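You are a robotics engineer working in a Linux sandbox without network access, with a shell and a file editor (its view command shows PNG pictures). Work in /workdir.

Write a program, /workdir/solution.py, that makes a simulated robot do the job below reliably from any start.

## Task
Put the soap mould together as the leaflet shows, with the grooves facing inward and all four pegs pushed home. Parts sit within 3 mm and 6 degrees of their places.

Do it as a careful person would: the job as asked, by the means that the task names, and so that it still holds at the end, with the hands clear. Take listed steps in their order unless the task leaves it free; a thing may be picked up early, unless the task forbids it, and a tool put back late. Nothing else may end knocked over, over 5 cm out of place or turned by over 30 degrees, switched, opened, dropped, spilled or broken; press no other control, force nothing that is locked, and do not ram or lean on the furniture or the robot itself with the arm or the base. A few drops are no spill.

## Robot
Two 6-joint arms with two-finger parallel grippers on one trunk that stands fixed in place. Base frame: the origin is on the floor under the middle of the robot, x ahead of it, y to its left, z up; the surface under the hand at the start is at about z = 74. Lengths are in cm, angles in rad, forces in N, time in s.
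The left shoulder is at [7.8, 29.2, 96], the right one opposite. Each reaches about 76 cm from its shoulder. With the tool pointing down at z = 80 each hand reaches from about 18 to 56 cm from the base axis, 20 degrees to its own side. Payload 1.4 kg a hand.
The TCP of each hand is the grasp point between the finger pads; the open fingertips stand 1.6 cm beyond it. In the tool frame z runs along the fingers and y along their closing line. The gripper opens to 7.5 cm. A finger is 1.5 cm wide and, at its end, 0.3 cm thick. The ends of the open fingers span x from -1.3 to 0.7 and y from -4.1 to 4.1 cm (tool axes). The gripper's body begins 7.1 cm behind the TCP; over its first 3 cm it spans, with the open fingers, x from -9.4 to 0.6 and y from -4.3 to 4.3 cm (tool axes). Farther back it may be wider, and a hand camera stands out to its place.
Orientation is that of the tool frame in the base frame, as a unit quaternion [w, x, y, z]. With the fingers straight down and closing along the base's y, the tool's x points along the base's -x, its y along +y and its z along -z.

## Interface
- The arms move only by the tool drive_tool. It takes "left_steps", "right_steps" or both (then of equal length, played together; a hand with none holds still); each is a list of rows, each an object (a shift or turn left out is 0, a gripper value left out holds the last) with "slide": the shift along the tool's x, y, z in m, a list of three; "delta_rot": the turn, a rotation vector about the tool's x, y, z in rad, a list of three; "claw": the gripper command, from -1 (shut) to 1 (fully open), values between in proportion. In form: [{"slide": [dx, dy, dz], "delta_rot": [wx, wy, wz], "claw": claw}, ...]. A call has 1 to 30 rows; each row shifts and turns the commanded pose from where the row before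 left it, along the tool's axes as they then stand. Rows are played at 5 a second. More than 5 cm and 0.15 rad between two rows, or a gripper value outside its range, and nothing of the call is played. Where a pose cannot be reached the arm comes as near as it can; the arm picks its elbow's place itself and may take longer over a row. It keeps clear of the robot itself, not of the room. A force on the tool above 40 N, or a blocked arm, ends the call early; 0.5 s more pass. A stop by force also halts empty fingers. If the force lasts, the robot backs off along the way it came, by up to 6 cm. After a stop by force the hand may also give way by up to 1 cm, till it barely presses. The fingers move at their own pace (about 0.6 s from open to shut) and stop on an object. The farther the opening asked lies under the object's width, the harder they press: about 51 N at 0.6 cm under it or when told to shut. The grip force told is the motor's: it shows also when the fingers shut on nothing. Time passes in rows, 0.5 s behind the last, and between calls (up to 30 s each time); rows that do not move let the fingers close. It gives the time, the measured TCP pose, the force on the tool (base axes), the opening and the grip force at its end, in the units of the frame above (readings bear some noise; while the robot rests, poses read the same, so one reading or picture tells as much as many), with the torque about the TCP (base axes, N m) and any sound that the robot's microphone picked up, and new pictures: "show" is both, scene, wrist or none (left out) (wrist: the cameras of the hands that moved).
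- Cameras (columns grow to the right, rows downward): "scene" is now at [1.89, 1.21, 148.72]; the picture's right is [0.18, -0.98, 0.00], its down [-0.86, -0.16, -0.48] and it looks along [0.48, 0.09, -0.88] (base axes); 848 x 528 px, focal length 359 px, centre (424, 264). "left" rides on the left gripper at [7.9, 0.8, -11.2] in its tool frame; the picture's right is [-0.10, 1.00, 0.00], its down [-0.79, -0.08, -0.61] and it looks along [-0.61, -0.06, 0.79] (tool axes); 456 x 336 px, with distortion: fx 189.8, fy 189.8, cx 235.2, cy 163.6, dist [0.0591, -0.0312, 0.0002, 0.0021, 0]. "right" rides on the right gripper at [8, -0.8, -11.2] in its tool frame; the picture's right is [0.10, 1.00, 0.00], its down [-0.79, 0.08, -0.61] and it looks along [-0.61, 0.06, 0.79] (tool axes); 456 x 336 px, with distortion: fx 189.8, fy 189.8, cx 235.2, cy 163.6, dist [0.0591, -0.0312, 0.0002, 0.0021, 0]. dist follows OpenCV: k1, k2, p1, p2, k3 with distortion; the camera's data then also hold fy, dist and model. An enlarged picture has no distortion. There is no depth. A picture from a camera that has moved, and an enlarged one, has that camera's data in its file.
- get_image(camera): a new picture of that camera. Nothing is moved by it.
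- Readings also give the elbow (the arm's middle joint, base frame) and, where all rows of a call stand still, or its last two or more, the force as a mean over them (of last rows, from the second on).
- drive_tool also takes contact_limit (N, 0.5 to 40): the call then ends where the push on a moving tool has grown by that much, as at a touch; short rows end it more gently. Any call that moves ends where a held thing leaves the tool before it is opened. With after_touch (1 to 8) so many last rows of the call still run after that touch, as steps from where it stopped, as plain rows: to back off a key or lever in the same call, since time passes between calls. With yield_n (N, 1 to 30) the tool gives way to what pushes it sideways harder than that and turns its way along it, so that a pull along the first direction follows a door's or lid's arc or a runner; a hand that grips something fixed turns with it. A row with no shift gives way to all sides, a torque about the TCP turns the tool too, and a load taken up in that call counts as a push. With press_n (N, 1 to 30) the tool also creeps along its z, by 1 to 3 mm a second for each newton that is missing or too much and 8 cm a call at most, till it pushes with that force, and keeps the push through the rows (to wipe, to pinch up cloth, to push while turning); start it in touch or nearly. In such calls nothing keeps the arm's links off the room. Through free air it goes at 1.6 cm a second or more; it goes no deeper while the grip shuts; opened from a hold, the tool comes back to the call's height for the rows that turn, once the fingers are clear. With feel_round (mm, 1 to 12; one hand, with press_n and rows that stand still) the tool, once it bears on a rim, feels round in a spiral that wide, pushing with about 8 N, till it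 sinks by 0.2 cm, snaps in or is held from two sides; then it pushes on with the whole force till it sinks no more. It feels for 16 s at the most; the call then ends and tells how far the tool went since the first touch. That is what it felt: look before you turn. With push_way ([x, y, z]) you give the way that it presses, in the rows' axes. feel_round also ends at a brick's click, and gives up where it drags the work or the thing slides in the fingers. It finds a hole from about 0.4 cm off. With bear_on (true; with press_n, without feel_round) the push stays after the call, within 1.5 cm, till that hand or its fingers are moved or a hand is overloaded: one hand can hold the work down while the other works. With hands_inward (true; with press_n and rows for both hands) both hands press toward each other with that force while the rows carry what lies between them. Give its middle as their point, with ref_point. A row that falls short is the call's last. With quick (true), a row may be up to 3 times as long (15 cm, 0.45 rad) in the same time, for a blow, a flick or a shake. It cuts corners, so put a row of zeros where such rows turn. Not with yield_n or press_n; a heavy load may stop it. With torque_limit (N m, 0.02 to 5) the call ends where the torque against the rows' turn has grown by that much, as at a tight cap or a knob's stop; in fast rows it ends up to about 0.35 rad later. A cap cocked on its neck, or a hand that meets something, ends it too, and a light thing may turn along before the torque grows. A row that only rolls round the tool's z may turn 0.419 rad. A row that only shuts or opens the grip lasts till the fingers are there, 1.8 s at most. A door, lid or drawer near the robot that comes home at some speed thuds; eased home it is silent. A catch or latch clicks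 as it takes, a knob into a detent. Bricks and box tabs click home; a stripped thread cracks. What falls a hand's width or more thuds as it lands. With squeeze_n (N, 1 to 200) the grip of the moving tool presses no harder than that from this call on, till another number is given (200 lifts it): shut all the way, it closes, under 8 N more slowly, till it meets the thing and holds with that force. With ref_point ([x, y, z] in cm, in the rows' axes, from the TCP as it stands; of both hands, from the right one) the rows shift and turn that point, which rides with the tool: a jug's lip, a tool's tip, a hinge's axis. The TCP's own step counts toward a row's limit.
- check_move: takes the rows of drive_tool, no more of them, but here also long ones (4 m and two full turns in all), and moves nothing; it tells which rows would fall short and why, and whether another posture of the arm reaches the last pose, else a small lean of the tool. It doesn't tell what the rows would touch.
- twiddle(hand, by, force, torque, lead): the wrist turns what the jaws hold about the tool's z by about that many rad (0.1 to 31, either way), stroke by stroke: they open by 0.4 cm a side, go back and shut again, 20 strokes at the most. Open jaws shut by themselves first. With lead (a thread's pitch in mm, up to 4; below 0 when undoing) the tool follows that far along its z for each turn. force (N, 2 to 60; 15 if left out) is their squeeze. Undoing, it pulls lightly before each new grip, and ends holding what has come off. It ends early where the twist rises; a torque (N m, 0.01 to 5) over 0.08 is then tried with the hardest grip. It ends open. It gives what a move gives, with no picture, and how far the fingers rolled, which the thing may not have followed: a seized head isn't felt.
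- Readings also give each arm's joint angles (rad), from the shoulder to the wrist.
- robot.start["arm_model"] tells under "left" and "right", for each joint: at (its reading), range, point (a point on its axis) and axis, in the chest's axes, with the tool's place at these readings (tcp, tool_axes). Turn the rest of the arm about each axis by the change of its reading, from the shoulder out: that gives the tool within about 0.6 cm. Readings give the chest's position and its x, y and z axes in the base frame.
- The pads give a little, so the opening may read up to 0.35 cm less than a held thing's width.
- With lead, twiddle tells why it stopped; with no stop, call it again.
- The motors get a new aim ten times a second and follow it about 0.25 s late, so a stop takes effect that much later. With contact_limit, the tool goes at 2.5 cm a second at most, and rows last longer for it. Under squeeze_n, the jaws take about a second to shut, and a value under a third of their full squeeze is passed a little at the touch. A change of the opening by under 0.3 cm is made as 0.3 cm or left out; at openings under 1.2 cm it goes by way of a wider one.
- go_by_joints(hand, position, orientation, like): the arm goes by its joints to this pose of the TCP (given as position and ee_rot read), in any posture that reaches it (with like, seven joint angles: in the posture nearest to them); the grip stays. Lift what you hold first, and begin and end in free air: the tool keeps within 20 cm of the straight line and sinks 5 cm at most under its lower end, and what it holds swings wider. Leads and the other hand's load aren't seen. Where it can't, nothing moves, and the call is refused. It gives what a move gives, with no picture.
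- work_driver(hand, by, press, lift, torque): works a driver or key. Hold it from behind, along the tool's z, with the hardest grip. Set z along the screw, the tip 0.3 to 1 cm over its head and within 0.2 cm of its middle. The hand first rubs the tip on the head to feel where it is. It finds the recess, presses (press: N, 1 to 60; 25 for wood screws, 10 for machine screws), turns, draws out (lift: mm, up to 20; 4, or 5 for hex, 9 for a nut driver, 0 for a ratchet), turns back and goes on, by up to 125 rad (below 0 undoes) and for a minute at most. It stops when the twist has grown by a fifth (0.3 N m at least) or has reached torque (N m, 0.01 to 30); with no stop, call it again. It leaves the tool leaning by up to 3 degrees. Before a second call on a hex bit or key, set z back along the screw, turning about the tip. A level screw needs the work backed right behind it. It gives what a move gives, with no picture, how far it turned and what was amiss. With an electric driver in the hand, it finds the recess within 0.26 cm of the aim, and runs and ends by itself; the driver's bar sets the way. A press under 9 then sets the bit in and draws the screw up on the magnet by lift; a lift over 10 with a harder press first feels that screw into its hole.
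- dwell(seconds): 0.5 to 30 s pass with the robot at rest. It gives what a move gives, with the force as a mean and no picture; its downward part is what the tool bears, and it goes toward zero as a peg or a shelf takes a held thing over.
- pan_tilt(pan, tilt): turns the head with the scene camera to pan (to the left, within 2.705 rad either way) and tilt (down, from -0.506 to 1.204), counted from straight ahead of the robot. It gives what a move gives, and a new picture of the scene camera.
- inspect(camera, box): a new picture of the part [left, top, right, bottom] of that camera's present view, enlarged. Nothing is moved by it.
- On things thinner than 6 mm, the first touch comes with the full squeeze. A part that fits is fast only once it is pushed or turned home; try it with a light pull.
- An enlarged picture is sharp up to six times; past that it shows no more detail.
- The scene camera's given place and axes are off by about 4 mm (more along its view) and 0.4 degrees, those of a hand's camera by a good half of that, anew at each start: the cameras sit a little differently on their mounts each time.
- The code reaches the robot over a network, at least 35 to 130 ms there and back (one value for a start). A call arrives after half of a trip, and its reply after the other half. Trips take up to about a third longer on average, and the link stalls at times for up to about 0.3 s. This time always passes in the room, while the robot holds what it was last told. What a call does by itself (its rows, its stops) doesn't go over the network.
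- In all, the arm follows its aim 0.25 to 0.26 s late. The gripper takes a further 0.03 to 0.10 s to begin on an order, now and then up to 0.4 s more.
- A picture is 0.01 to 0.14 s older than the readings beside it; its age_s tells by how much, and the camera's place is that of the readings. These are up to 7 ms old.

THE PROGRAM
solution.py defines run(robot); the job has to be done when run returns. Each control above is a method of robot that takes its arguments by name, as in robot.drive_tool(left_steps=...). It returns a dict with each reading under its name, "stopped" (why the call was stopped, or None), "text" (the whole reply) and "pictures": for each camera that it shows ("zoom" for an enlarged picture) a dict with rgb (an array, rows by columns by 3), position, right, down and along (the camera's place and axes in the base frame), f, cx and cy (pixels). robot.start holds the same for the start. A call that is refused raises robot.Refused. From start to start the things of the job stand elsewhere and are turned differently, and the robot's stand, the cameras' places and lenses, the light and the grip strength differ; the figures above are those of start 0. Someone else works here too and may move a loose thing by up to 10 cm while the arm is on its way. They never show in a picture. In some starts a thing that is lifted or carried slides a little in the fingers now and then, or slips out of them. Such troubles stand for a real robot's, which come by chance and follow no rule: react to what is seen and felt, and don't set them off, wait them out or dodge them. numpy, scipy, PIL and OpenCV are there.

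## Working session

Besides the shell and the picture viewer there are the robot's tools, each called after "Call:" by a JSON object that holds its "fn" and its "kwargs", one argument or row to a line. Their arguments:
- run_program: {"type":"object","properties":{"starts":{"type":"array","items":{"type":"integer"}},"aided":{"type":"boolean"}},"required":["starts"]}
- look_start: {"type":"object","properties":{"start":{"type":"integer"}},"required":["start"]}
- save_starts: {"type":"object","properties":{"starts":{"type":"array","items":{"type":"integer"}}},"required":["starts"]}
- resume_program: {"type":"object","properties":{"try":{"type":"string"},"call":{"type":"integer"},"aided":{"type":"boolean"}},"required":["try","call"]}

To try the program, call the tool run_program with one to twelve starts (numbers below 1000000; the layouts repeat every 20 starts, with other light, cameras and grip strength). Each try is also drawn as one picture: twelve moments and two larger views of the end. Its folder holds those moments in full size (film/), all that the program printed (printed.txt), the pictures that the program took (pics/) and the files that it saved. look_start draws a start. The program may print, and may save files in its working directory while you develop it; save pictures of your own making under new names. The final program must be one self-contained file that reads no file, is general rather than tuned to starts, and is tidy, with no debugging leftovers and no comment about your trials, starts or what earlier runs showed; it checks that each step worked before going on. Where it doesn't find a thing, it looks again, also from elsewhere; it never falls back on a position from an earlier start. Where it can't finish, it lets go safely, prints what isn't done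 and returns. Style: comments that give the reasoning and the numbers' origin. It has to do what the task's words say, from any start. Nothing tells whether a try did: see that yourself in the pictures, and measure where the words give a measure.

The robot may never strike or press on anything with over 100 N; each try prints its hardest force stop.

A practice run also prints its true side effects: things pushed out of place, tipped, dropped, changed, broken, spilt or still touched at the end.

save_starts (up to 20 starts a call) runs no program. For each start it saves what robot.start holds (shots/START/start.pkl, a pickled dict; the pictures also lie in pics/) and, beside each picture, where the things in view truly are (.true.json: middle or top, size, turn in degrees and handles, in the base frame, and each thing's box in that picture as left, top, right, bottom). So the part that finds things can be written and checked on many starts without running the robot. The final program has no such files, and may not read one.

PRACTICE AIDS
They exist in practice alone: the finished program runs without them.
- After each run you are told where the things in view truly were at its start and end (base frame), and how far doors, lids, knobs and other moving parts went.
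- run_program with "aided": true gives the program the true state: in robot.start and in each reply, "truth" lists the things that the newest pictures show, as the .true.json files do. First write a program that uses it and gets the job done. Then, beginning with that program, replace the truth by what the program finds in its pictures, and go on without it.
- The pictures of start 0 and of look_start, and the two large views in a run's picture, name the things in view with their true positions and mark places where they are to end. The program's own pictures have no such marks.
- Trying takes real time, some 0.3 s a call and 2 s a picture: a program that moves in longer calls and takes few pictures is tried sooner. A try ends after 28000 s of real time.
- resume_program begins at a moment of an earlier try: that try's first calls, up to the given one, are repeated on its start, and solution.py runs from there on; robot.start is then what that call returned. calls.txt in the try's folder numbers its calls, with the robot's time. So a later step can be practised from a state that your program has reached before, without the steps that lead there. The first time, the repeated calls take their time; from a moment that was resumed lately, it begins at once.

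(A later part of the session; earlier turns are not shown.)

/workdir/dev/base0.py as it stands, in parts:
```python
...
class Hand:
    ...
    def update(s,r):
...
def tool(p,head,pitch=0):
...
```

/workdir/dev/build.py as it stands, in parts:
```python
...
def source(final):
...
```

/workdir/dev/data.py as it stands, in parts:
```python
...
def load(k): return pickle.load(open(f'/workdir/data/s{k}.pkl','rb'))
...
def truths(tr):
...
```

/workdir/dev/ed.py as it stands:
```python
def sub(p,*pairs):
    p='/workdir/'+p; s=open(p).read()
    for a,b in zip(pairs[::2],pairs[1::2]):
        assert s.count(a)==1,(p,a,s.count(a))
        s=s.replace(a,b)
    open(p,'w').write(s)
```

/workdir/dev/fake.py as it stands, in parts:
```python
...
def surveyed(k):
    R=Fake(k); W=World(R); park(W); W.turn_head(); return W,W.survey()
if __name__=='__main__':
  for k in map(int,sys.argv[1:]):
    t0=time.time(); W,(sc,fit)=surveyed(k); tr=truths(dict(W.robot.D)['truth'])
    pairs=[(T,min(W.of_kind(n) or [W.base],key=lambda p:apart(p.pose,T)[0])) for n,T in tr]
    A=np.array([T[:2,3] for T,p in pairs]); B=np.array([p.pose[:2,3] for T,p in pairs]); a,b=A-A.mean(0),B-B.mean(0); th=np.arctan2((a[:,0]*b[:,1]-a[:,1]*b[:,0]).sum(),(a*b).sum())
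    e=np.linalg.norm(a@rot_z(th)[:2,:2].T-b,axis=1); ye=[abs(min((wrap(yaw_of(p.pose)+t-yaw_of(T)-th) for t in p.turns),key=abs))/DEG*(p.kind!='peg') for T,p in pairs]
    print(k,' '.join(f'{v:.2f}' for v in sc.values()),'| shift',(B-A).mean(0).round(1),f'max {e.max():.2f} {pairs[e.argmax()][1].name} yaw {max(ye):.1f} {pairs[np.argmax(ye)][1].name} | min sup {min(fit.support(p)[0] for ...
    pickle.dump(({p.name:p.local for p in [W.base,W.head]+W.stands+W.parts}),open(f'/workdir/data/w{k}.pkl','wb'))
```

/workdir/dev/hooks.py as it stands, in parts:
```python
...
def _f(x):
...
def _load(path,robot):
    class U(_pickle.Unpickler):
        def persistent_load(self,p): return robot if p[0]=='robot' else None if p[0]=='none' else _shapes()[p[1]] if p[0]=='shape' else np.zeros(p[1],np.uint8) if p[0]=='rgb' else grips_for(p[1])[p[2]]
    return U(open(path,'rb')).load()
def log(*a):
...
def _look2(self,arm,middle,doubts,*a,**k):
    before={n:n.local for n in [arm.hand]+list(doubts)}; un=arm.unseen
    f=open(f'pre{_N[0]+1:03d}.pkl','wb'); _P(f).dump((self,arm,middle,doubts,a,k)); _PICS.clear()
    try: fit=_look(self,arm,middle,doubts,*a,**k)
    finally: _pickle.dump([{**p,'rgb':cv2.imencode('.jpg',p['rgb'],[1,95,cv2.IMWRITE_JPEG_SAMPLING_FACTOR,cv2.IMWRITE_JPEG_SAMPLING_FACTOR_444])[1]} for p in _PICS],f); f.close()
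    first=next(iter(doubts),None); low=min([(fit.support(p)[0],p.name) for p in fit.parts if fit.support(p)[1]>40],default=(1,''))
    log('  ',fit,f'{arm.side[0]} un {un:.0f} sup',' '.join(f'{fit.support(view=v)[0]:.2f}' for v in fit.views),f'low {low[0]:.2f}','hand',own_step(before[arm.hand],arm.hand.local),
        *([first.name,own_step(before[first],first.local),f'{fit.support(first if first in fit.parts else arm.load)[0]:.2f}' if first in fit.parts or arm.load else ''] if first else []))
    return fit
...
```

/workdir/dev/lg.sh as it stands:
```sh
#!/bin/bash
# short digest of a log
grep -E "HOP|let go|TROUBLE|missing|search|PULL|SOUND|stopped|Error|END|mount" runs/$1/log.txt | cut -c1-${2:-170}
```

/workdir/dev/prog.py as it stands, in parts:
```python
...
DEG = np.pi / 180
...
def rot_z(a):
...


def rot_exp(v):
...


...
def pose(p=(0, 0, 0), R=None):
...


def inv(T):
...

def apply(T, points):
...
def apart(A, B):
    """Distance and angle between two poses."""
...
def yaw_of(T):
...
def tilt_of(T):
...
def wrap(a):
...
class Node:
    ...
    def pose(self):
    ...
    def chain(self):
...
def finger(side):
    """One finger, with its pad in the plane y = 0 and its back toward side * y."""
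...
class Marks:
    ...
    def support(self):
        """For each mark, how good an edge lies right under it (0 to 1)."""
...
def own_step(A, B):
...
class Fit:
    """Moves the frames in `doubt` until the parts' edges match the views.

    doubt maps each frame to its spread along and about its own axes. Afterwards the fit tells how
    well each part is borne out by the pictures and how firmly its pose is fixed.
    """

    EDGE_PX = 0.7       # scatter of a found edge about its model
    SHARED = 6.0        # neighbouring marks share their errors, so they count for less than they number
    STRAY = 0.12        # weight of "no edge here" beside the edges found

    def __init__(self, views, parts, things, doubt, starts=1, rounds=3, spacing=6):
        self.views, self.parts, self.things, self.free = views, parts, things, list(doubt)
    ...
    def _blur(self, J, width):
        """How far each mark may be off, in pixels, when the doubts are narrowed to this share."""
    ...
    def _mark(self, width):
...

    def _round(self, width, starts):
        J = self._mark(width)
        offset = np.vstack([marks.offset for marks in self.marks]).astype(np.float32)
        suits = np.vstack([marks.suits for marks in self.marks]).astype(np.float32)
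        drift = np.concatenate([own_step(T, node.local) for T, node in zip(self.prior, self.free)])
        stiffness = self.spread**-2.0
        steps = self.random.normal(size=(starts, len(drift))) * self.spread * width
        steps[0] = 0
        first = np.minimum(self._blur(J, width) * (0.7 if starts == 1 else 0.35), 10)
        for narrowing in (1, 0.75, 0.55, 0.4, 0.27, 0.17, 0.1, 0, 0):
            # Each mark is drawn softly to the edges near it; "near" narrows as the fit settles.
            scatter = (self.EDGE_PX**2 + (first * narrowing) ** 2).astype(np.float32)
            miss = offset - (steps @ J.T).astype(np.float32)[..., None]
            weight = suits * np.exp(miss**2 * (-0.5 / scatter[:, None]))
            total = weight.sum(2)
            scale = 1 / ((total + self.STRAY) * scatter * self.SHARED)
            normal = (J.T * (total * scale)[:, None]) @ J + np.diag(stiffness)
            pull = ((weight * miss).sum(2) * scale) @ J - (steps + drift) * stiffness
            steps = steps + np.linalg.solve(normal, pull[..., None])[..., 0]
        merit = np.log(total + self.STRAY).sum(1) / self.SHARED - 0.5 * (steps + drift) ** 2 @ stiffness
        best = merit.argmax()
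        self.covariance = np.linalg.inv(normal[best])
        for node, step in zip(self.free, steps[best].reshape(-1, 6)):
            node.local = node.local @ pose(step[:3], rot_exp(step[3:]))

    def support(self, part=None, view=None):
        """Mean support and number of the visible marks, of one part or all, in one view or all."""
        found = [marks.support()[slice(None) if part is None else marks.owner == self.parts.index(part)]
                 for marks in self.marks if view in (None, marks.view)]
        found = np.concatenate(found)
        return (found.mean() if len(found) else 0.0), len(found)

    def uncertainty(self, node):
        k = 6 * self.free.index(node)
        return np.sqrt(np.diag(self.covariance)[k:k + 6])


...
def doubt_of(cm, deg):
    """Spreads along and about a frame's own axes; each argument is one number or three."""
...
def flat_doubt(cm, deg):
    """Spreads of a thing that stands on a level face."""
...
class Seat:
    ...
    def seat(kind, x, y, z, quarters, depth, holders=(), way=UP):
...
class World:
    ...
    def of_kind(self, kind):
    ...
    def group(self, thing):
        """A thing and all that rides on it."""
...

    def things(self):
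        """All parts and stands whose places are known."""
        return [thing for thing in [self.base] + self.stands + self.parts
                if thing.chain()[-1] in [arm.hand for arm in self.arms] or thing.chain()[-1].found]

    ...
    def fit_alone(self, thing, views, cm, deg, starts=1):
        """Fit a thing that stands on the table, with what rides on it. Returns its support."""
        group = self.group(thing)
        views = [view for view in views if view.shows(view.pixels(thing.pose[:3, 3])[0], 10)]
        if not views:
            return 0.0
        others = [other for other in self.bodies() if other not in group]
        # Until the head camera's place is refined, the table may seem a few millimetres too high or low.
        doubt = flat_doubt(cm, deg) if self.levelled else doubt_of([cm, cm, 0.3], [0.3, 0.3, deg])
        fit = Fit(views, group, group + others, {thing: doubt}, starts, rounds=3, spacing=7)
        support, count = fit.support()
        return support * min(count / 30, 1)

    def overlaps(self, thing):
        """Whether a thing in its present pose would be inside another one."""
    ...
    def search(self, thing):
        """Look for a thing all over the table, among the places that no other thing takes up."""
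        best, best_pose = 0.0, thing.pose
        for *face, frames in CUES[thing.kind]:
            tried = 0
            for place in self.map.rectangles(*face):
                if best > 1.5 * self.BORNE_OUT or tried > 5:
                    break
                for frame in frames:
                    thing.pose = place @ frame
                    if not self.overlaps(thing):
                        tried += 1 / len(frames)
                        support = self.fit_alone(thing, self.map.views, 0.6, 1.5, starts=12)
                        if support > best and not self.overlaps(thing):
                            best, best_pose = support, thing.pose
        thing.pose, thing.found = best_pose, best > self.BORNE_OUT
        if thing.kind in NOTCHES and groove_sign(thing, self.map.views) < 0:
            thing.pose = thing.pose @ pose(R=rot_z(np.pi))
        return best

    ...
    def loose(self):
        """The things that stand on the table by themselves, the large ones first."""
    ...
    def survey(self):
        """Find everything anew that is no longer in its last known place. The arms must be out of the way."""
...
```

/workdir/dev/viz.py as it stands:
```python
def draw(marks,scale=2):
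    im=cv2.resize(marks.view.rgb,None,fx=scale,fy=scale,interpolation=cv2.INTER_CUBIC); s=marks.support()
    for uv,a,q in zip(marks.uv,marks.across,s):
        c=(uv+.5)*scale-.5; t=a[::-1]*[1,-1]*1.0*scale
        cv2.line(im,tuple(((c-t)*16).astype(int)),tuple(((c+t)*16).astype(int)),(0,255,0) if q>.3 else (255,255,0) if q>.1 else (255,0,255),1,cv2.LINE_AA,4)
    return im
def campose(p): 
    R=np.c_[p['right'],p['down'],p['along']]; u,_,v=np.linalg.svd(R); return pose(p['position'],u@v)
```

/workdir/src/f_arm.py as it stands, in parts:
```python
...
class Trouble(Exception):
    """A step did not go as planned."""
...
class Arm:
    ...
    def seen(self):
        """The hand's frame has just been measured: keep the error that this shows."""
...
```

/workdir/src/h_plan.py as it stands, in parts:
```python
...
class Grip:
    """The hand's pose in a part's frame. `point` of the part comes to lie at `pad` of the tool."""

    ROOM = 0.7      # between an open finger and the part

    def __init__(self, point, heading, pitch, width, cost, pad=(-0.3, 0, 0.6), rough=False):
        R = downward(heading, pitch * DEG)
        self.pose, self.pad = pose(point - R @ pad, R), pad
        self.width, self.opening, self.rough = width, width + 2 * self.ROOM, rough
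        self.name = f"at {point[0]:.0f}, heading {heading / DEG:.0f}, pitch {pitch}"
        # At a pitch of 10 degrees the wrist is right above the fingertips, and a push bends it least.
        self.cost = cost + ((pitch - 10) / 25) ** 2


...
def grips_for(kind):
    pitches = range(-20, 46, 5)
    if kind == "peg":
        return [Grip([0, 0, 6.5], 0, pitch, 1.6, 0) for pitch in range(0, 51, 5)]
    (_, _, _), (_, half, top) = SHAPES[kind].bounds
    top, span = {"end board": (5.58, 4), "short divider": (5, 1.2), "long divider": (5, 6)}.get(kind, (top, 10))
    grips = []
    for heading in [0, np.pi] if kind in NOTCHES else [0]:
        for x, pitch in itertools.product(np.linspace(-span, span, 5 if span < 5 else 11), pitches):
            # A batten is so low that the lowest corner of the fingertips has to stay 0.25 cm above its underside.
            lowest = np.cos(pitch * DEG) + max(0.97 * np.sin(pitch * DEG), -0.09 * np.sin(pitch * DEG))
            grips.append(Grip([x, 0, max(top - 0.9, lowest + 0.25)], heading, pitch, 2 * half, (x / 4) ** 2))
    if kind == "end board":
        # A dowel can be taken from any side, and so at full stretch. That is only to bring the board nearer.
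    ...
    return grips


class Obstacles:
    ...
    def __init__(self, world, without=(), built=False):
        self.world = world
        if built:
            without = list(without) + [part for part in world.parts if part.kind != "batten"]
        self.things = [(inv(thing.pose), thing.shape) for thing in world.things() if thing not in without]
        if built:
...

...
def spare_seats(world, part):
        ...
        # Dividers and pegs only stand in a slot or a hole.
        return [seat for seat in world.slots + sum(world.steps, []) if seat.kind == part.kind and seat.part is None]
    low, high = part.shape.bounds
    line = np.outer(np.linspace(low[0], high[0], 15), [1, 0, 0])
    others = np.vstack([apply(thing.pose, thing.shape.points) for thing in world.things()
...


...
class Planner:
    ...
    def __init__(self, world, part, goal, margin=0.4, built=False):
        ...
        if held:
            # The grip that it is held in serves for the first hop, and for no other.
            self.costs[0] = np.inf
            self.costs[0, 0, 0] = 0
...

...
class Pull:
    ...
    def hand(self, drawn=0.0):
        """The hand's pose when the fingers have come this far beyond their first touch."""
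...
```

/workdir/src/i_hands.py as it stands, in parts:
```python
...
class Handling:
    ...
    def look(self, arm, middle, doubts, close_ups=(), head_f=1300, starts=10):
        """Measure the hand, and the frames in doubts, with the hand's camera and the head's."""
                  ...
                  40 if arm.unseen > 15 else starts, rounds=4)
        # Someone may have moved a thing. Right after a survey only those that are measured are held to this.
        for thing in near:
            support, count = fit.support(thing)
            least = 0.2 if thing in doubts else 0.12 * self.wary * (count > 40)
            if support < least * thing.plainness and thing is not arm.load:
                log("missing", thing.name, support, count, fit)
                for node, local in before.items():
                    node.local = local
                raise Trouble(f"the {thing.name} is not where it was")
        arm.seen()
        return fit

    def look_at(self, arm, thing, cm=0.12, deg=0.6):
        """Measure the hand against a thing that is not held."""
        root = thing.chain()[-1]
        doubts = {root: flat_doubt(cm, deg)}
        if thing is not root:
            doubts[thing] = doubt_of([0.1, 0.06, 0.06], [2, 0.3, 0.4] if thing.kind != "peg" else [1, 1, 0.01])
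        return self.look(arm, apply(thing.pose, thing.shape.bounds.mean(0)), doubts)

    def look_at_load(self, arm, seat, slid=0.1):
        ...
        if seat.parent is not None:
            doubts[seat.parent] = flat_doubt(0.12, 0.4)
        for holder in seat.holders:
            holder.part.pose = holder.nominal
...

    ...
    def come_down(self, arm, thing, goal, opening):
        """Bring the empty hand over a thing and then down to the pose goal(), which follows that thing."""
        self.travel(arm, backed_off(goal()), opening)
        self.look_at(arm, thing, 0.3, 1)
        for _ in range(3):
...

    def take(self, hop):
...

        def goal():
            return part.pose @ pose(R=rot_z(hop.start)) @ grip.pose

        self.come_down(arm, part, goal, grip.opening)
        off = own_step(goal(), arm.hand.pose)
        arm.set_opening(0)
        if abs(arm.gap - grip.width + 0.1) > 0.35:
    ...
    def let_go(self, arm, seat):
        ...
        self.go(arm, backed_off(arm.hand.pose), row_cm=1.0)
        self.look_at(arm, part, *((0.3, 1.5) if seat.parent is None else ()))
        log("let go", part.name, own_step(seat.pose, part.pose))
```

```bash
cd /workdir && python - <<'E'
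import sys; sys.path.insert(0,'dev')
from ed import sub
s=open('src/d_fit.py').read()
a=s.index('    def _round(self'); b=s.index('    def support(self, part=None')
s=s[:a]+'''    def _round(self, width, starts):
        J = self._mark(width)
        offset = np.vstack([marks.offset for marks in self.marks]).astype(np.float32)
        suits = np.vstack([marks.suits for marks in self.marks]).astype(np.float32)
        drift = np.concatenate([own_step(T, node.local) for T, node in zip(self.prior, self.free)])
        stiffness = self.spread**-2.0
        first = np.minimum(self._blur(J, width) * (0.7 if starts == 1 else 0.35), 10)

        def settle(steps):
            for narrowing in (1, 0.75, 0.55, 0.4, 0.27, 0.17, 0.1, 0, 0):
                # Each mark is drawn softly to the edges near it; "near" narrows as the fit settles.
                scatter = (self.EDGE_PX**2 + (first * narrowing) ** 2).astype(np.float32)
                miss = offset - (steps @ J.T).astype(np.float32)[..., None]
                weight = suits * np.exp(miss**2 * (-0.5 / scatter[:, None]))
                total = weight.sum(2)
                scale = 1 / ((total + self.STRAY) * scatter * self.SHARED)
                normal = (J.T * (total * scale)[:, None]) @ J + np.diag(stiffness)
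                pull = ((weight * miss).sum(2) * scale) @ J - (steps + drift) * stiffness
                steps = steps + np.linalg.solve(normal, pull[..., None])[..., 0]
            merit = np.log(total + self.STRAY).sum(1) / self.SHARED - 0.5 * (steps + drift) ** 2 @ stiffness
            return steps[merit.argmax()]

        # Random starts seldom suit many frames at once, so those in much doubt are then tried one by one.
        alone = [mask for mask in np.repeat(np.eye(len(self.free)), 6, axis=1)[1:]
                 if starts > 1 and self._blur(J * mask, width).max(initial=0) > 4]
        best = np.zeros(len(drift))
        for mask, count in [(1, starts)] + [(mask, min(starts, 14)) for mask in alone]:
            tries = self.random.normal(size=(count, len(drift))) * self.spread * width * mask
            tries[0] = 0
            best = settle(best + tries)
        for node, step in zip(self.free, best.reshape(-1, 6)):
            node.local = node.local @ pose(step[:3], rot_exp(step[3:]))

'''+s[b:]
s=s[:s.index('\n    def uncertainty')]
s=s.replace('''Afterwards the fit tells how
    well each part is borne out by the pictures and how firmly its pose is fixed.''','''Afterwards the fit tells how
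    well each part is borne out by the pictures.''')
open('src/d_fit.py','w').write(s)
sub('src/g_world.py',
'''    def things(self):
''','''    def play_in(self, thing, share=1.0):
        """Doubts about the parts in a stand. Its slots are 2.4 mm too wide, so a jolt leaves a divider leaning by 10
        degrees; its holes let a peg lean by 6."""
        return {part: share * (doubt_of([0.07, 0.07, 0.02], [3, 3, 0.01]) if part.kind == "peg" else
                               doubt_of([0.15, 0.08, 0.02], [6, 0.1, 0.4]))
                for part in self.parts if part.parent is thing and thing in self.stands}

    def things(self):
''',
'''{thing: doubt}, starts, rounds=3''','''{thing: doubt, **self.play_in(thing)}, starts, rounds=3''',
'''        best, best_pose = 0.0, thing.pose
''','''        group = self.group(thing)
        best, kept = 0.0, [node.local for node in group]
        last = kept
''',
'''                    thing.pose = place @ frame
                    if not self.overlaps(thing):
''','''                    for node, local in zip(group, last):
                        node.local = local
                    # What rides on a thing tells its ends apart; it will not have been turned right round.
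                    thing.pose = min((place @ pose(R=rot_z(turn)) @ frame for turn in thing.turns),
                                     key=lambda T: apart(T, thing.pose)[1])
                    if not self.overlaps(thing):
''',
'''                            best, best_pose = support, thing.pose
        thing.pose, thing.found = best_pose, best > self.BORNE_OUT
''','''                            best, kept = support, [node.local for node in group]
        for node, local in zip(group, kept):
            node.local = local
        thing.found = best > self.BORNE_OUT
''')
sub('src/h_plan.py',
'''    ROOM = 0.7      # between an open finger and the part

    def __init__(self, point, heading, pitch, width, cost, pad=(-0.3, 0, 0.6), rough=False):
''','''    def __init__(self, point, heading, pitch, width, cost, room=0.7, pad=(-0.3, 0, 0.6), rough=False):
''',
'''width + 2 * self.ROOM''','''width + 2 * room''',
'''`point` of the part comes to lie at `pad` of the tool."""''','''`point` of the part comes to lie at `pad` of the tool; `room` is left
    between the part and each open finger."""''',
'''0, pitch, 1.6, 0) for''','''0, pitch, 1.6, 0, room=1.0) for''',
'''2 * half, (x / 4) ** 2))''','''2 * half, (x / 4) ** 2,
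                              room=1.2 if "divider" in kind else 0.7))''',
'''[(inv(thing.pose), thing.shape) for thing in world.things() if thing not in without]''',
'''[(inv((thing.seat or thing).pose), thing.shape) for thing in world.things() if thing not in without]''',
'''        return [seat for seat in world.slots + sum(world.steps, []) if seat.kind == part.kind and seat.part is None]
''','''        return [seat for seat in world.slots + sum(world.steps, [])
                if seat.kind == part.kind and seat.part is None and seat.parent.found]
''',
'''            # The grip that it is held in serves for the first hop, and for no other.
''','''            # The first hop has to do with the grip that it is held in.
''')
sub('src/i_hands.py',
'''    def look_at(self, arm, thing, cm=0.12, deg=0.6):
        """Measure the hand against a thing that is not held."""
        root = thing.chain()[-1]
        doubts = {root: flat_doubt(cm, deg)}
        if thing is not root:
            doubts[thing] = doubt_of([0.1, 0.06, 0.06], [2, 0.3, 0.4] if thing.kind != "peg" else [1, 1, 0.01])
        return self.look(arm, apply(thing.pose, thing.shape.bounds.mean(0)), doubts)
''','''    def look_at(self, arm, thing, share=0.4):
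        """Measure the hand against a thing that is not held; share is 1 if that has not been seen for a while."""
        root = thing.chain()[-1]
        doubts = {root: share * flat_doubt(0.3, 1.2), **self.world.play_in(root, share)}
        doubts.setdefault(thing, doubt_of([0.1, 0.06, 0.06], [1.5, 0.5, 0.4]))
        return self.look(arm, apply(thing.pose, thing.shape.bounds.mean(0)), doubts)
''',
'''self.look_at(arm, thing, 0.3, 1)''','''self.look_at(arm, thing, 1.0)''',
'''self.look_at(arm, part, *((0.3, 1.5) if seat.parent is None else ()))''','''self.look_at(arm, part, 0.4 if seat.parent is self.world.base else 1.0)''',
'''            doubts[seat.parent] = flat_doubt(0.12, 0.4)
''','''            doubts.update({seat.parent: flat_doubt(0.12, 0.4), **self.world.play_in(seat.parent, 3 * slid)})
''',
'''        def goal():
            return part.pose @ pose(R=rot_z(hop.start)) @ grip.pose

        self.come_down(arm, part, goal, grip.opening)
        off = own_step(goal(), arm.hand.pose)
''','''        def on(frame):
            return frame.pose @ pose(R=rot_z(hop.start)) @ grip.pose

        def goal():
            # A part that leans in its stand is set upright by the closing fingers.
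            upright = on(part.seat if part.parent in self.world.stands else part)
            return upright @ pose(own_step(upright, on(part))[:3] * [1, 0, 1])

        self.come_down(arm, part, goal, grip.opening)
        off = own_step(on(part), arm.hand.pose)
''')
s=open('dev/fake.py').read().replace("return W,W.survey()","W.survey(); return W")
s=s[:s.index("if __name__")]+'''if __name__=='__main__':
  for k in map(int,sys.argv[1:]):
    t0=time.time(); W=surveyed(k); tr=truths(dict(W.robot.D)['truth'])
    pairs=[(T,min(W.of_kind(n) or [W.base],key=lambda p:apart(p.pose,T)[0])) for n,T in tr]
    A=np.array([T[:2,3] for T,p in pairs]); B=np.array([p.pose[:2,3] for T,p in pairs]); a,b=A-A.mean(0),B-B.mean(0); th=np.arctan2((a[:,0]*b[:,1]-a[:,1]*b[:,0]).sum(),(a*b).sum())
    e=np.linalg.norm(a@rot_z(th)[:2,:2].T-b,axis=1); ye=[abs(min((wrap(yaw_of(p.pose)+t-yaw_of(T)-th) for t in p.turns),key=abs))/DEG*(p.kind!='peg') for T,p in pairs]
    print(k,[t.name for t in W.loose() if not t.found],f'max {e.max():.2f} {pairs[e.argmax()][1].name} yaw {max(ye):.1f} {pairs[np.argmax(ye)][1].name} lean {max(tilt_of(p.pose) for p in W.parts)/DEG:.1f} {time.time()-t0:.0f}s',flush=True)
    pickle.dump(({p.name:p.local for p in [W.base,W.head]+W.stands+W.parts}),open(f'/workdir/data/w{k}.pkl','wb'))
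'''
open('dev/fake.py','w').write(s)
E
cat > dev/replay.py <<'E'
# replay.py RUN N... : redo looks offline with the present source
import sys,types,pickle,io,glob,os,time
sys.path.insert(0,'/workdir/dev'); import build
prog=sys.modules['prog']=types.ModuleType('prog'); os.chdir('/workdir/tmp')
exec(compile(build.source(False)+'\n'+open('/workdir/dev/viz.py').read().split('def campose')[0]+open('/workdir/dev/hooks.py').read(),'prog','exec'),prog.__dict__)
from prog import *
np.set_printoptions(precision=2,suppress=True,linewidth=170)
class R:
    def inspect(s,**k): return {'pictures':{'zoom':s.pics.pop(0)}}
def state(run,n):
    r=R(); f=open(f'/workdir/runs/{run}/pre{int(n):03d}.pkl','rb'); S=prog._load(f,r)
    r.pics=[{**p,'rgb':cv2.imdecode(p['rgb'],1)} for p in pickle.load(f)]; return S
if __name__=='__main__':
    for n in sys.argv[2:]:
        h,arm,middle,doubts,a,k=state(sys.argv[1],n); t0=time.time()
        first=next(iter(doubts),None)
        if first in h.world.stands: doubts={first:doubts[first],**h.world.play_in(first)}
        before={d:d.local for d in doubts}
        try:
            fit=h.look(arm,middle,doubts,*a,**k)
            for d in doubts: print(d.name,prog._f(own_step(before[d],d.local)),np.round(fit.support(d if d in fit.parts else arm.load),2))
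        except Trouble as e: print(e)
        print(f'{time.time()-t0:.1f}s')
E
sed -i "s/return U(open(path,'rb')).load()/return U(open(path,'rb') if isinstance(path,str) else path).load()/" dev/hooks.py
python dev/replay.py 014_start0 94 76; cd dev; (python fake.py 0 1 2 3 4 5 6 7 8 9 > ../tmp/o1 &  python fake.py 10 11 12 13 14 15 16 17 18 19 > ../tmp/o2; wait); cat ../tmp/o1 ../tmp/o2
```

```text
short rack [ 0.02  0.17  0.00 |-0.0  0.0 -0.2] [  0.51 237.  ]
short divider 2 [ 0.00 -0.08  0.00 |-8.8  0.0  0.0] [  0.67 124.  ]
short divider 3 [-0.01 -0.09  0.00 |-9.0  0.0 -0.0] [  0.62 131.  ]
short divider 4 [-0.02 -0.08 -0.00 |-9.3 -0.0 -0.0] [  0.73 130.  ]
0.3s
short rack [-0.01 -0.01 -0.00 |-0.0  0.0  0.0] [  0.42 183.  ]
short divider 1 [ 0.01 -0.04  0.00 |-0.5  0.0 -0.0] [  0.69 134.  ]
short divider 2 [ 0.01 -0.02  0.00 |-0.3  0.0 -0.0] [  0.66 145.  ]
short divider 3 [ 0.01 -0.02  0.00 |-0.3  0.0 -0.0] [  0.63 155.  ]
short divider 4 [ 0.01 -0.02 -0.00 |-0.3  0.0 -0.0] [  0.67 159.  ]
0.4s
0 [] max 0.18 batten 1 yaw 0.5 end board 1 lean 0.4 17s
1 [] max 0.15 long divider 2 yaw 0.4 end board 1 lean 0.3 19s
2 [] max 0.18 batten 1 yaw 0.5 batten 2 lean 0.4 19s
3 [] max 0.18 batten 1 yaw 0.5 long divider 1 lean 0.3 16s
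4 [] max 0.18 long divider 1 yaw 0.5 short divider 3 lean 0.4 15s
5 [] max 0.16 long divider 1 yaw 0.4 long divider 1 lean 0.4 16s
6 [] max 0.13 peg 4 yaw 0.3 long divider 1 lean 0.3 18s
7 [] max 0.15 batten 1 yaw 0.5 side board 2 lean 0.6 18s
8 [] max 0.15 long divider 1 yaw 0.4 batten 2 lean 0.4 15s
9 [] max 0.12 peg 4 yaw 0.5 long divider 1 lean 0.4 13s
10 [] max 0.17 batten 1 yaw 0.4 end board 2 lean 0.7 16s
11 [] max 0.14 batten 1 yaw 0.4 side board 1 lean 0.3 15s
12 [] max 0.16 batten 2 yaw 0.5 batten 2 lean 0.3 18s
13 [] max 0.18 batten 1 yaw 0.5 batten 2 lean 0.5 15s
14 [] max 0.19 long divider 2 yaw 0.4 batten 2 lean 0.6 16s
15 [] max 0.18 short divider 1 yaw 0.5 end board 2 lean 2.5 18s
16 [] max 0.16 batten 2 yaw 0.4 batten 1 lean 0.6 16s
17 [] max 0.10 batten 2 yaw 0.5 end board 1 lean 0.2 15s
18 [] max 0.13 side board 1 yaw 0.5 side board 1 lean 0.5 15s
19 [] max 0.09 long divider 2 yaw 0.4 batten 2 lean 0.4 15s
```

```bash
cd /workdir && grep STATE runs/014_start0/log.txt | sed -n 9,13p; python dev/build.py runs/014_start0/state_788.pkl; ls runs/014_start0/state_78*
```

```text
 448 STATE 693 open ['short divider at (-7, 0)'] 4
 520 STATE 740 open ['short divider at (-2, 0)'] 3
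 590 STATE 788 open ['short divider at (-7, 0)'] 3
 598 STATE 792 open ['short divider at (-7, 0)'] 3
 609 STATE 800 open ['short divider at (-7, 0)'] 3
runs/014_start0/state_788.pkl
```

Call:
{"fn": "resume_program", "kwargs": {
  "try": "014_start0",
  "call": 788
}}

```text
start 0: the program ran to its end; ended at 1005 s after 237 calls; force stops 0; side effects: sm short1 is still touched; picture: runs/015_start0/film.png
truly, at the start (base frame, cm): soap mould base middle [40.9, 15.8, 74.9], turned -87.0 degrees; mould end board middle [46.6, -6.4, 77.6], turned -92.0 degrees; mould side board middle [47.9, 38.0, 76.5], turned -1.0 degrees; long divider middle [51.6, 46.5, 77.1], turned -7.0 degrees; top batten middle [67.5, 7.7, 74.6], turned -96.0 degrees; mould end board middle [46.2, -11.4, 77.6], turned -87.0 degrees; mould side board middle [45.5, 41.5, 76.5], turned 0.0 degrees; long divider middle [52.2, 50.7, 77.1], turned -7.0 degrees; top batten middle [47.2, 65.2, 74.6], turned -32.0 degrees; short divider middle [37.8, -21.5, 77.1], turned -73.0 degrees; mould peg middle [61.2, -20.8, 78.2], turned -116.0 degrees; short divider middle [38.9, -25.0, 77.1], turned -73.0 degrees; mould peg middle [59.5, -24.1, 78.2], turned -116.0 degrees; short divider middle [40.0, -28.6, 77.1], turned -73.0 degrees; mould peg middle [57.9, -27.4, 78.2], turned -116.0 degrees; short divider middle [41.1, -32.1, 77.1], turned -73.0 degrees
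truly, at the end (base frame, cm): soap mould base middle [39.0, 15.6, 74.9], turned -87.0 degrees; mould end board middle [38.3, 28.5, 78.8], turned 93.0 degrees; mould side board middle [47.1, 16.0, 78.3], turned -87.0 degrees; long divider middle [41.6, 15.8, 78.3], turned -87.0 degrees; top batten middle [59.9, 7.7, 74.6], turned -69.0 degrees; mould end board middle [39.7, 2.7, 78.8], turned -87.0 degrees; mould side board middle [30.9, 15.2, 78.3], turned 93.0 degrees; long divider middle [36.6, 15.5, 78.3], turned -87.0 degrees; top batten middle [47.2, 65.2, 74.6], turned -32.0 degrees; short divider middle [37.8, -21.2, 77.1], turned -74.0 degrees; mould peg middle [30.4, 2.3, 79.5], turned 18.0 degrees; short divider middle [38.4, 14.0, 87.1], turned -87.0 degrees; mould peg middle [49.0, 3.3, 79.5], turned -87.0 degrees; short divider middle [39.0, 18.1, 78.3], turned -87.0 degrees; mould peg middle [29.0, 27.9, 79.5], turned -146.0 degrees; short divider middle [38.7, 22.9, 78.3], turned -87.0 degrees
Trouble: the base is not where it was
Trouble: the base is not where it was
Trouble: the base is not where it was
Trouble: the base is not where it was
Trouble: the base is not where it was
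Trouble: the base is not where it was
Trouble: the base is not where it was
Trouble: the base is not where it was
Trouble: the base is not where it was
Trouble: the base is not where it was
Trouble: the base is not where it was
Trouble: the base is not where it was
Trouble: the base is not where it was
Not done: short divider at (-7, 0), short divider at (-2, 0), batten at (0, -5), batten at (0, 5)
```

```bash
cd /workdir; dev/lg.sh 015_start0 130 | head -10; awk '/HOP short divider 3/{f=1} f' runs/015_start0/log.txt | head -16 | cut -c1-190
```

```text
 453 HOP short divider 2 right at -1, heading 0, pitch 45 -> short divider at (2, 0) 6.96 1
 538 let go short divider 2 [-0.04  0.00  0.00 |-0.0 -0.2 -0.0]
 538 HOP short divider 3 right at 0, heading 0, pitch 35 -> short divider at (-2, 0) 5.08 1
 565 missing base 0.10 21 look 15
 565 TROUBLE the base is not where it was
 583 HOP short divider 3 right at 0, heading 0, pitch 35 -> short divider at (-2, 0) 4.80 1
 599 missing base 0.10 21 look 16
 599 TROUBLE the base is not where it was
 617 HOP short divider 3 right at 0, heading 0, pitch 35 -> short divider at (-2, 0) 4.80 1
 631 missing base 0.09 21 look 17
 538 HOP short divider 3 right at 0, heading 0, pitch 35 -> short divider at (-2, 0) 5.08 1
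 542    move r 20 open 2.9 gap 2.91 by [-0.85 -43.97 4.61] lag [-0.02  0.36  0.12 |-0.2  0.2 -0.4] F [2, 1, 0] 
 543    look 10 r un 49 sup 0.57 0.62 low 0.53 hand [-0.60 -0.45 -0.77 | 0.7 -2.6 -0.9] short rack [ 0.01  0.04  0.00 |-0.0  0.0 -0.2] 0.53
 545    move r 4 gap 2.91 by [-0.07 -0.01 -6.29] lag [ 0.03  0.28  0.24 |-0.1 -0.5 -0.1] F [0, -1, 1] 
 546    look 11 r un 7 sup 0.52 0.61 low 0.50 hand [ 0.00 -0.19 -0.14 |-0.0 -0.1  0.1] short rack [-0.01  0.01  0.00 |-0.0 -0.0  0.0] 0.50
 547    move r 4 gap 2.91 by [1.08 0.26 -3.19] lag [-0.07  0.35  0.08 |-0.0 -0.2  0.1] F [0, 0, 0] 
 548    look 12 r un 3 sup 0.46 0.59 low 0.49 hand [-0.03  0.01  0.08 |-0.1 -0.0  0.1] short rack [-0.01  0.00  0.00 |-0.0 -0.0 -0.0] 0.49
 549    move r 1 gap 2.91 by [0.01 -0.38 -0.03] lag [-0.01  0.41  0.12 | 0.1 -0.3  0.1] F [1, -1, 0] 
 550    look 13 r un 0 sup 0.47 0.60 low 0.49 hand [ 0.02  0.03  0.02 |-0.0  0.0  0.0] short rack [-0.00 -0.00  0.00 |-0.0 -0.0 -0.0] 0.49
 551    move r 1 gap 2.91 by [-0.00 -0.53 -0.09] lag [ 0.02  0.42  0.09 | 0.2 -0.4 -0.1] F [0, 0, 0] 
 552    look 14 r un 0 sup 0.47 0.59 low 0.49 hand [-0.02  0.05  0.00 |-0.0 -0.0 -0.1] short rack [-0.00  0.00  0.00 |-0.0 -0.0 -0.0] 0.49
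 554    move r 2 open 0.0 gap 0.41 by [-0.02 -0.42 -0.09] lag [ 0.06  0.38  0.13 |-0.3 -0.1 -0.1] F [-1, 1, 0] 
 555    move r 4 gap 0.41 by [0.04 -0.30 2.04] lag [-0.01  0.31  0.08 |-0.0  0.0  0.0] F [2, 0, -2] 
 562    move r 20 gap 0.41 by [-0.14 38.00 8.39] lag [-0.03  0.36  0.23 |-0.0 -0.1  0.2] F [-2, -4, -1] 
 565 missing base 0.10 21 look 15
 565 TROUBLE the base is not where it was
```

```bash
cd /workdir && python - <<'E'
import sys; sys.path.insert(0,'dev')
from ed import sub
s=open('src/d_fit.py').read()
s=s[:s.index('    def support(self, part=None')]+'''    def support(self, *parts):
        """Mean support and number of the visible marks of these parts, or of all."""
        owners = [k for k, part in enumerate(self.parts) if part in parts or not parts]
        found = np.concatenate([marks.support()[np.isin(marks.owner, owners)] for marks in self.marks])
        return (found.mean() if len(found) else 0.0), len(found)
'''
open('src/d_fit.py','w').write(s)
s=open('src/i_hands.py').read()
a=s.index('        # Someone may have moved a thing.'); b=s.index('        arm.seen()\n        return fit')
s=s[:a]+'''        # Someone may have moved a thing. Right after a survey only those that are measured are held to this.
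        for thing in world.loose():
            support, count = fit.support(*world.group(thing))
            if count > 40 and support < (0.2 if thing in doubts else 0.12 * self.wary):
                log("missing", thing.name, support, count, fit)
                for node, local in before.items():
                    node.local = local
                raise Trouble(f"the {thing.name} is not where it was")
'''+s[b:]
open('src/i_hands.py','w').write(s)
sub('dev/hooks.py',"f'{fit.support(view=v)[0]:.2f}' for v in fit.views","f'{m.support().mean() if len(m.uv) else 0:.2f}' for m in fit.marks")
E
grep STATE runs/015_start0/log.txt | head -3; python dev/build.py runs/015_start0/$(ls runs/015_start0 | grep state_ | sort -V | sed -n 2p); tail -c 100 solution.py
```

```text
 453 STATE 788 open ['short divider at (-7, 0)'] 3
 538 STATE 835 open ['short divider at (-7, 0)'] 2
 565 STATE 857 open ['short divider at (-7, 0)'] 2
py','exec'),prog.__dict__)
def run(robot): prog.dev_run(robot,'runs/015_start0/state_835.pkl',None)
```

Call:
{"fn": "resume_program", "kwargs": {
  "try": "015_start0",
  "call": 835
}}

```text
start 0: the program ran to its end; ended at 898 s after 185 calls; force stops 0; side effects: none; picture: runs/016_start0/film.png
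truly, at the start (base frame, cm): soap mould base middle [40.9, 15.8, 74.9], turned -87.0 degrees; mould end board middle [46.6, -6.4, 77.6], turned -92.0 degrees; mould side board middle [47.9, 38.0, 76.5], turned -1.0 degrees; long divider middle [51.6, 46.5, 77.1], turned -7.0 degrees; top batten middle [67.5, 7.7, 74.6], turned -96.0 degrees; mould end board middle [46.2, -11.4, 77.6], turned -87.0 degrees; mould side board middle [45.5, 41.5, 76.5], turned 0.0 degrees; long divider middle [52.2, 50.7, 77.1], turned -7.0 degrees; top batten middle [47.2, 65.2, 74.6], turned -32.0 degrees; short divider middle [37.8, -21.5, 77.1], turned -73.0 degrees; mould peg middle [61.2, -20.8, 78.2], turned -116.0 degrees; short divider middle [38.9, -25.0, 77.1], turned -73.0 degrees; mould peg middle [59.5, -24.1, 78.2], turned -116.0 degrees; short divider middle [40.0, -28.6, 77.1], turned -73.0 degrees; mould peg middle [57.9, -27.4, 78.2], turned -116.0 degrees; short divider middle [41.1, -32.1, 77.1], turned -73.0 degrees
truly, at the end (base frame, cm): soap mould base middle [39.0, 15.6, 74.9], turned -87.0 degrees; mould end board middle [38.4, 28.5, 78.8], turned 93.0 degrees; mould side board middle [47.2, 16.0, 78.3], turned -87.0 degrees; long divider middle [41.6, 15.8, 78.3], turned -87.0 degrees; top batten middle [44.1, 16.0, 81.5], turned -87.0 degrees; mould end board middle [39.8, 2.8, 78.8], turned -87.0 degrees; mould side board middle [30.9, 15.2, 78.3], turned 93.0 degrees; long divider middle [36.5, 15.5, 78.3], turned -87.0 degrees; top batten middle [34.0, 15.3, 81.4], turned -87.0 degrees; short divider middle [39.4, 8.3, 78.3], turned -87.0 degrees; mould peg middle [30.4, 2.3, 79.5], turned 18.0 degrees; short divider middle [39.2, 13.2, 78.3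], turned -87.0 degrees; mould peg middle [49.0, 3.3, 79.5], turned -87.0 degrees; short divider middle [39.0, 18.1, 78.3], turned -87.0 degrees; mould peg middle [29.0, 28.0, 79.5], turned -145.0 degrees; short divider middle [38.7, 22.9, 78.3], turned -87.0 degrees
```

```bash
cd /workdir && dev/lg.sh 016_start0 130 | head -30; awk '/HOP batten/{f=1} f' runs/016_start0/log.txt | grep -E "stage" | cut -c1-110 | head -20
```

```text
  61 HOP short divider 3 right at 0, heading 0, pitch 35 -> short divider at (-2, 0) 5.08 1
 130 let go short divider 3 [-0.05 -0.02  0.02 | 0.3 -0.2 -0.1]
 130 HOP short divider 4 right at 0, heading 0, pitch 20 -> short divider at (-7, 0) 4.33 1
 204 let go short divider 4 [ 0.02 -0.01 -0.00 | 0.5  0.0 -0.2]
 205 HOP batten 2 left at 2, heading 0, pitch 35 -> batten at (0, -5) 5.83 1
 264 let go batten 2 [ 0.08 -0.01  0.00 |-0.8 -0.1  0.1]
 264 HOP batten 1 left at 0, heading 0, pitch 40 -> batten at (0, 5) 7.43 1
 318 let go batten 1 [-0.03 -0.04  0.04 |-0.4 -0.2  0.2]
 326 END 1020
 247 stage 1 1.07 short 1.08 [ 0.04  0.04  0.00 |-0.1  0.2  0.0] [-1.30 0.40 0.30]
 249 stage 2 0.21 short 0.30 [ 0.00  0.03 -0.07 |-0.0  0.2  0.2] [-0.30 -0.10 0.80]
 254 stage 3 -0.33 short 0.06 [-0.15 -0.02 -0.34 |-0.2  0.1  0.1] [-0.40 0.80 6.70]
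 299 stage 1 1.07 short 1.16 [-0.03  0.07 -0.02 |-0.1  0.2  0.1] [-0.30 0.00 0.40]
 303 stage 2 0.21 short 0.28 [-0.03  0.07 -0.03 |-0.1  0.1 -0.0] [0.30 0.20 0.50]
 308 stage 3 -0.33 short 0.13 [-0.27  0.02 -0.29 |-0.2  0.3 -0.0] [-3.80 2.50 12.70]
```

View /workdir/runs/016_start0/film.png

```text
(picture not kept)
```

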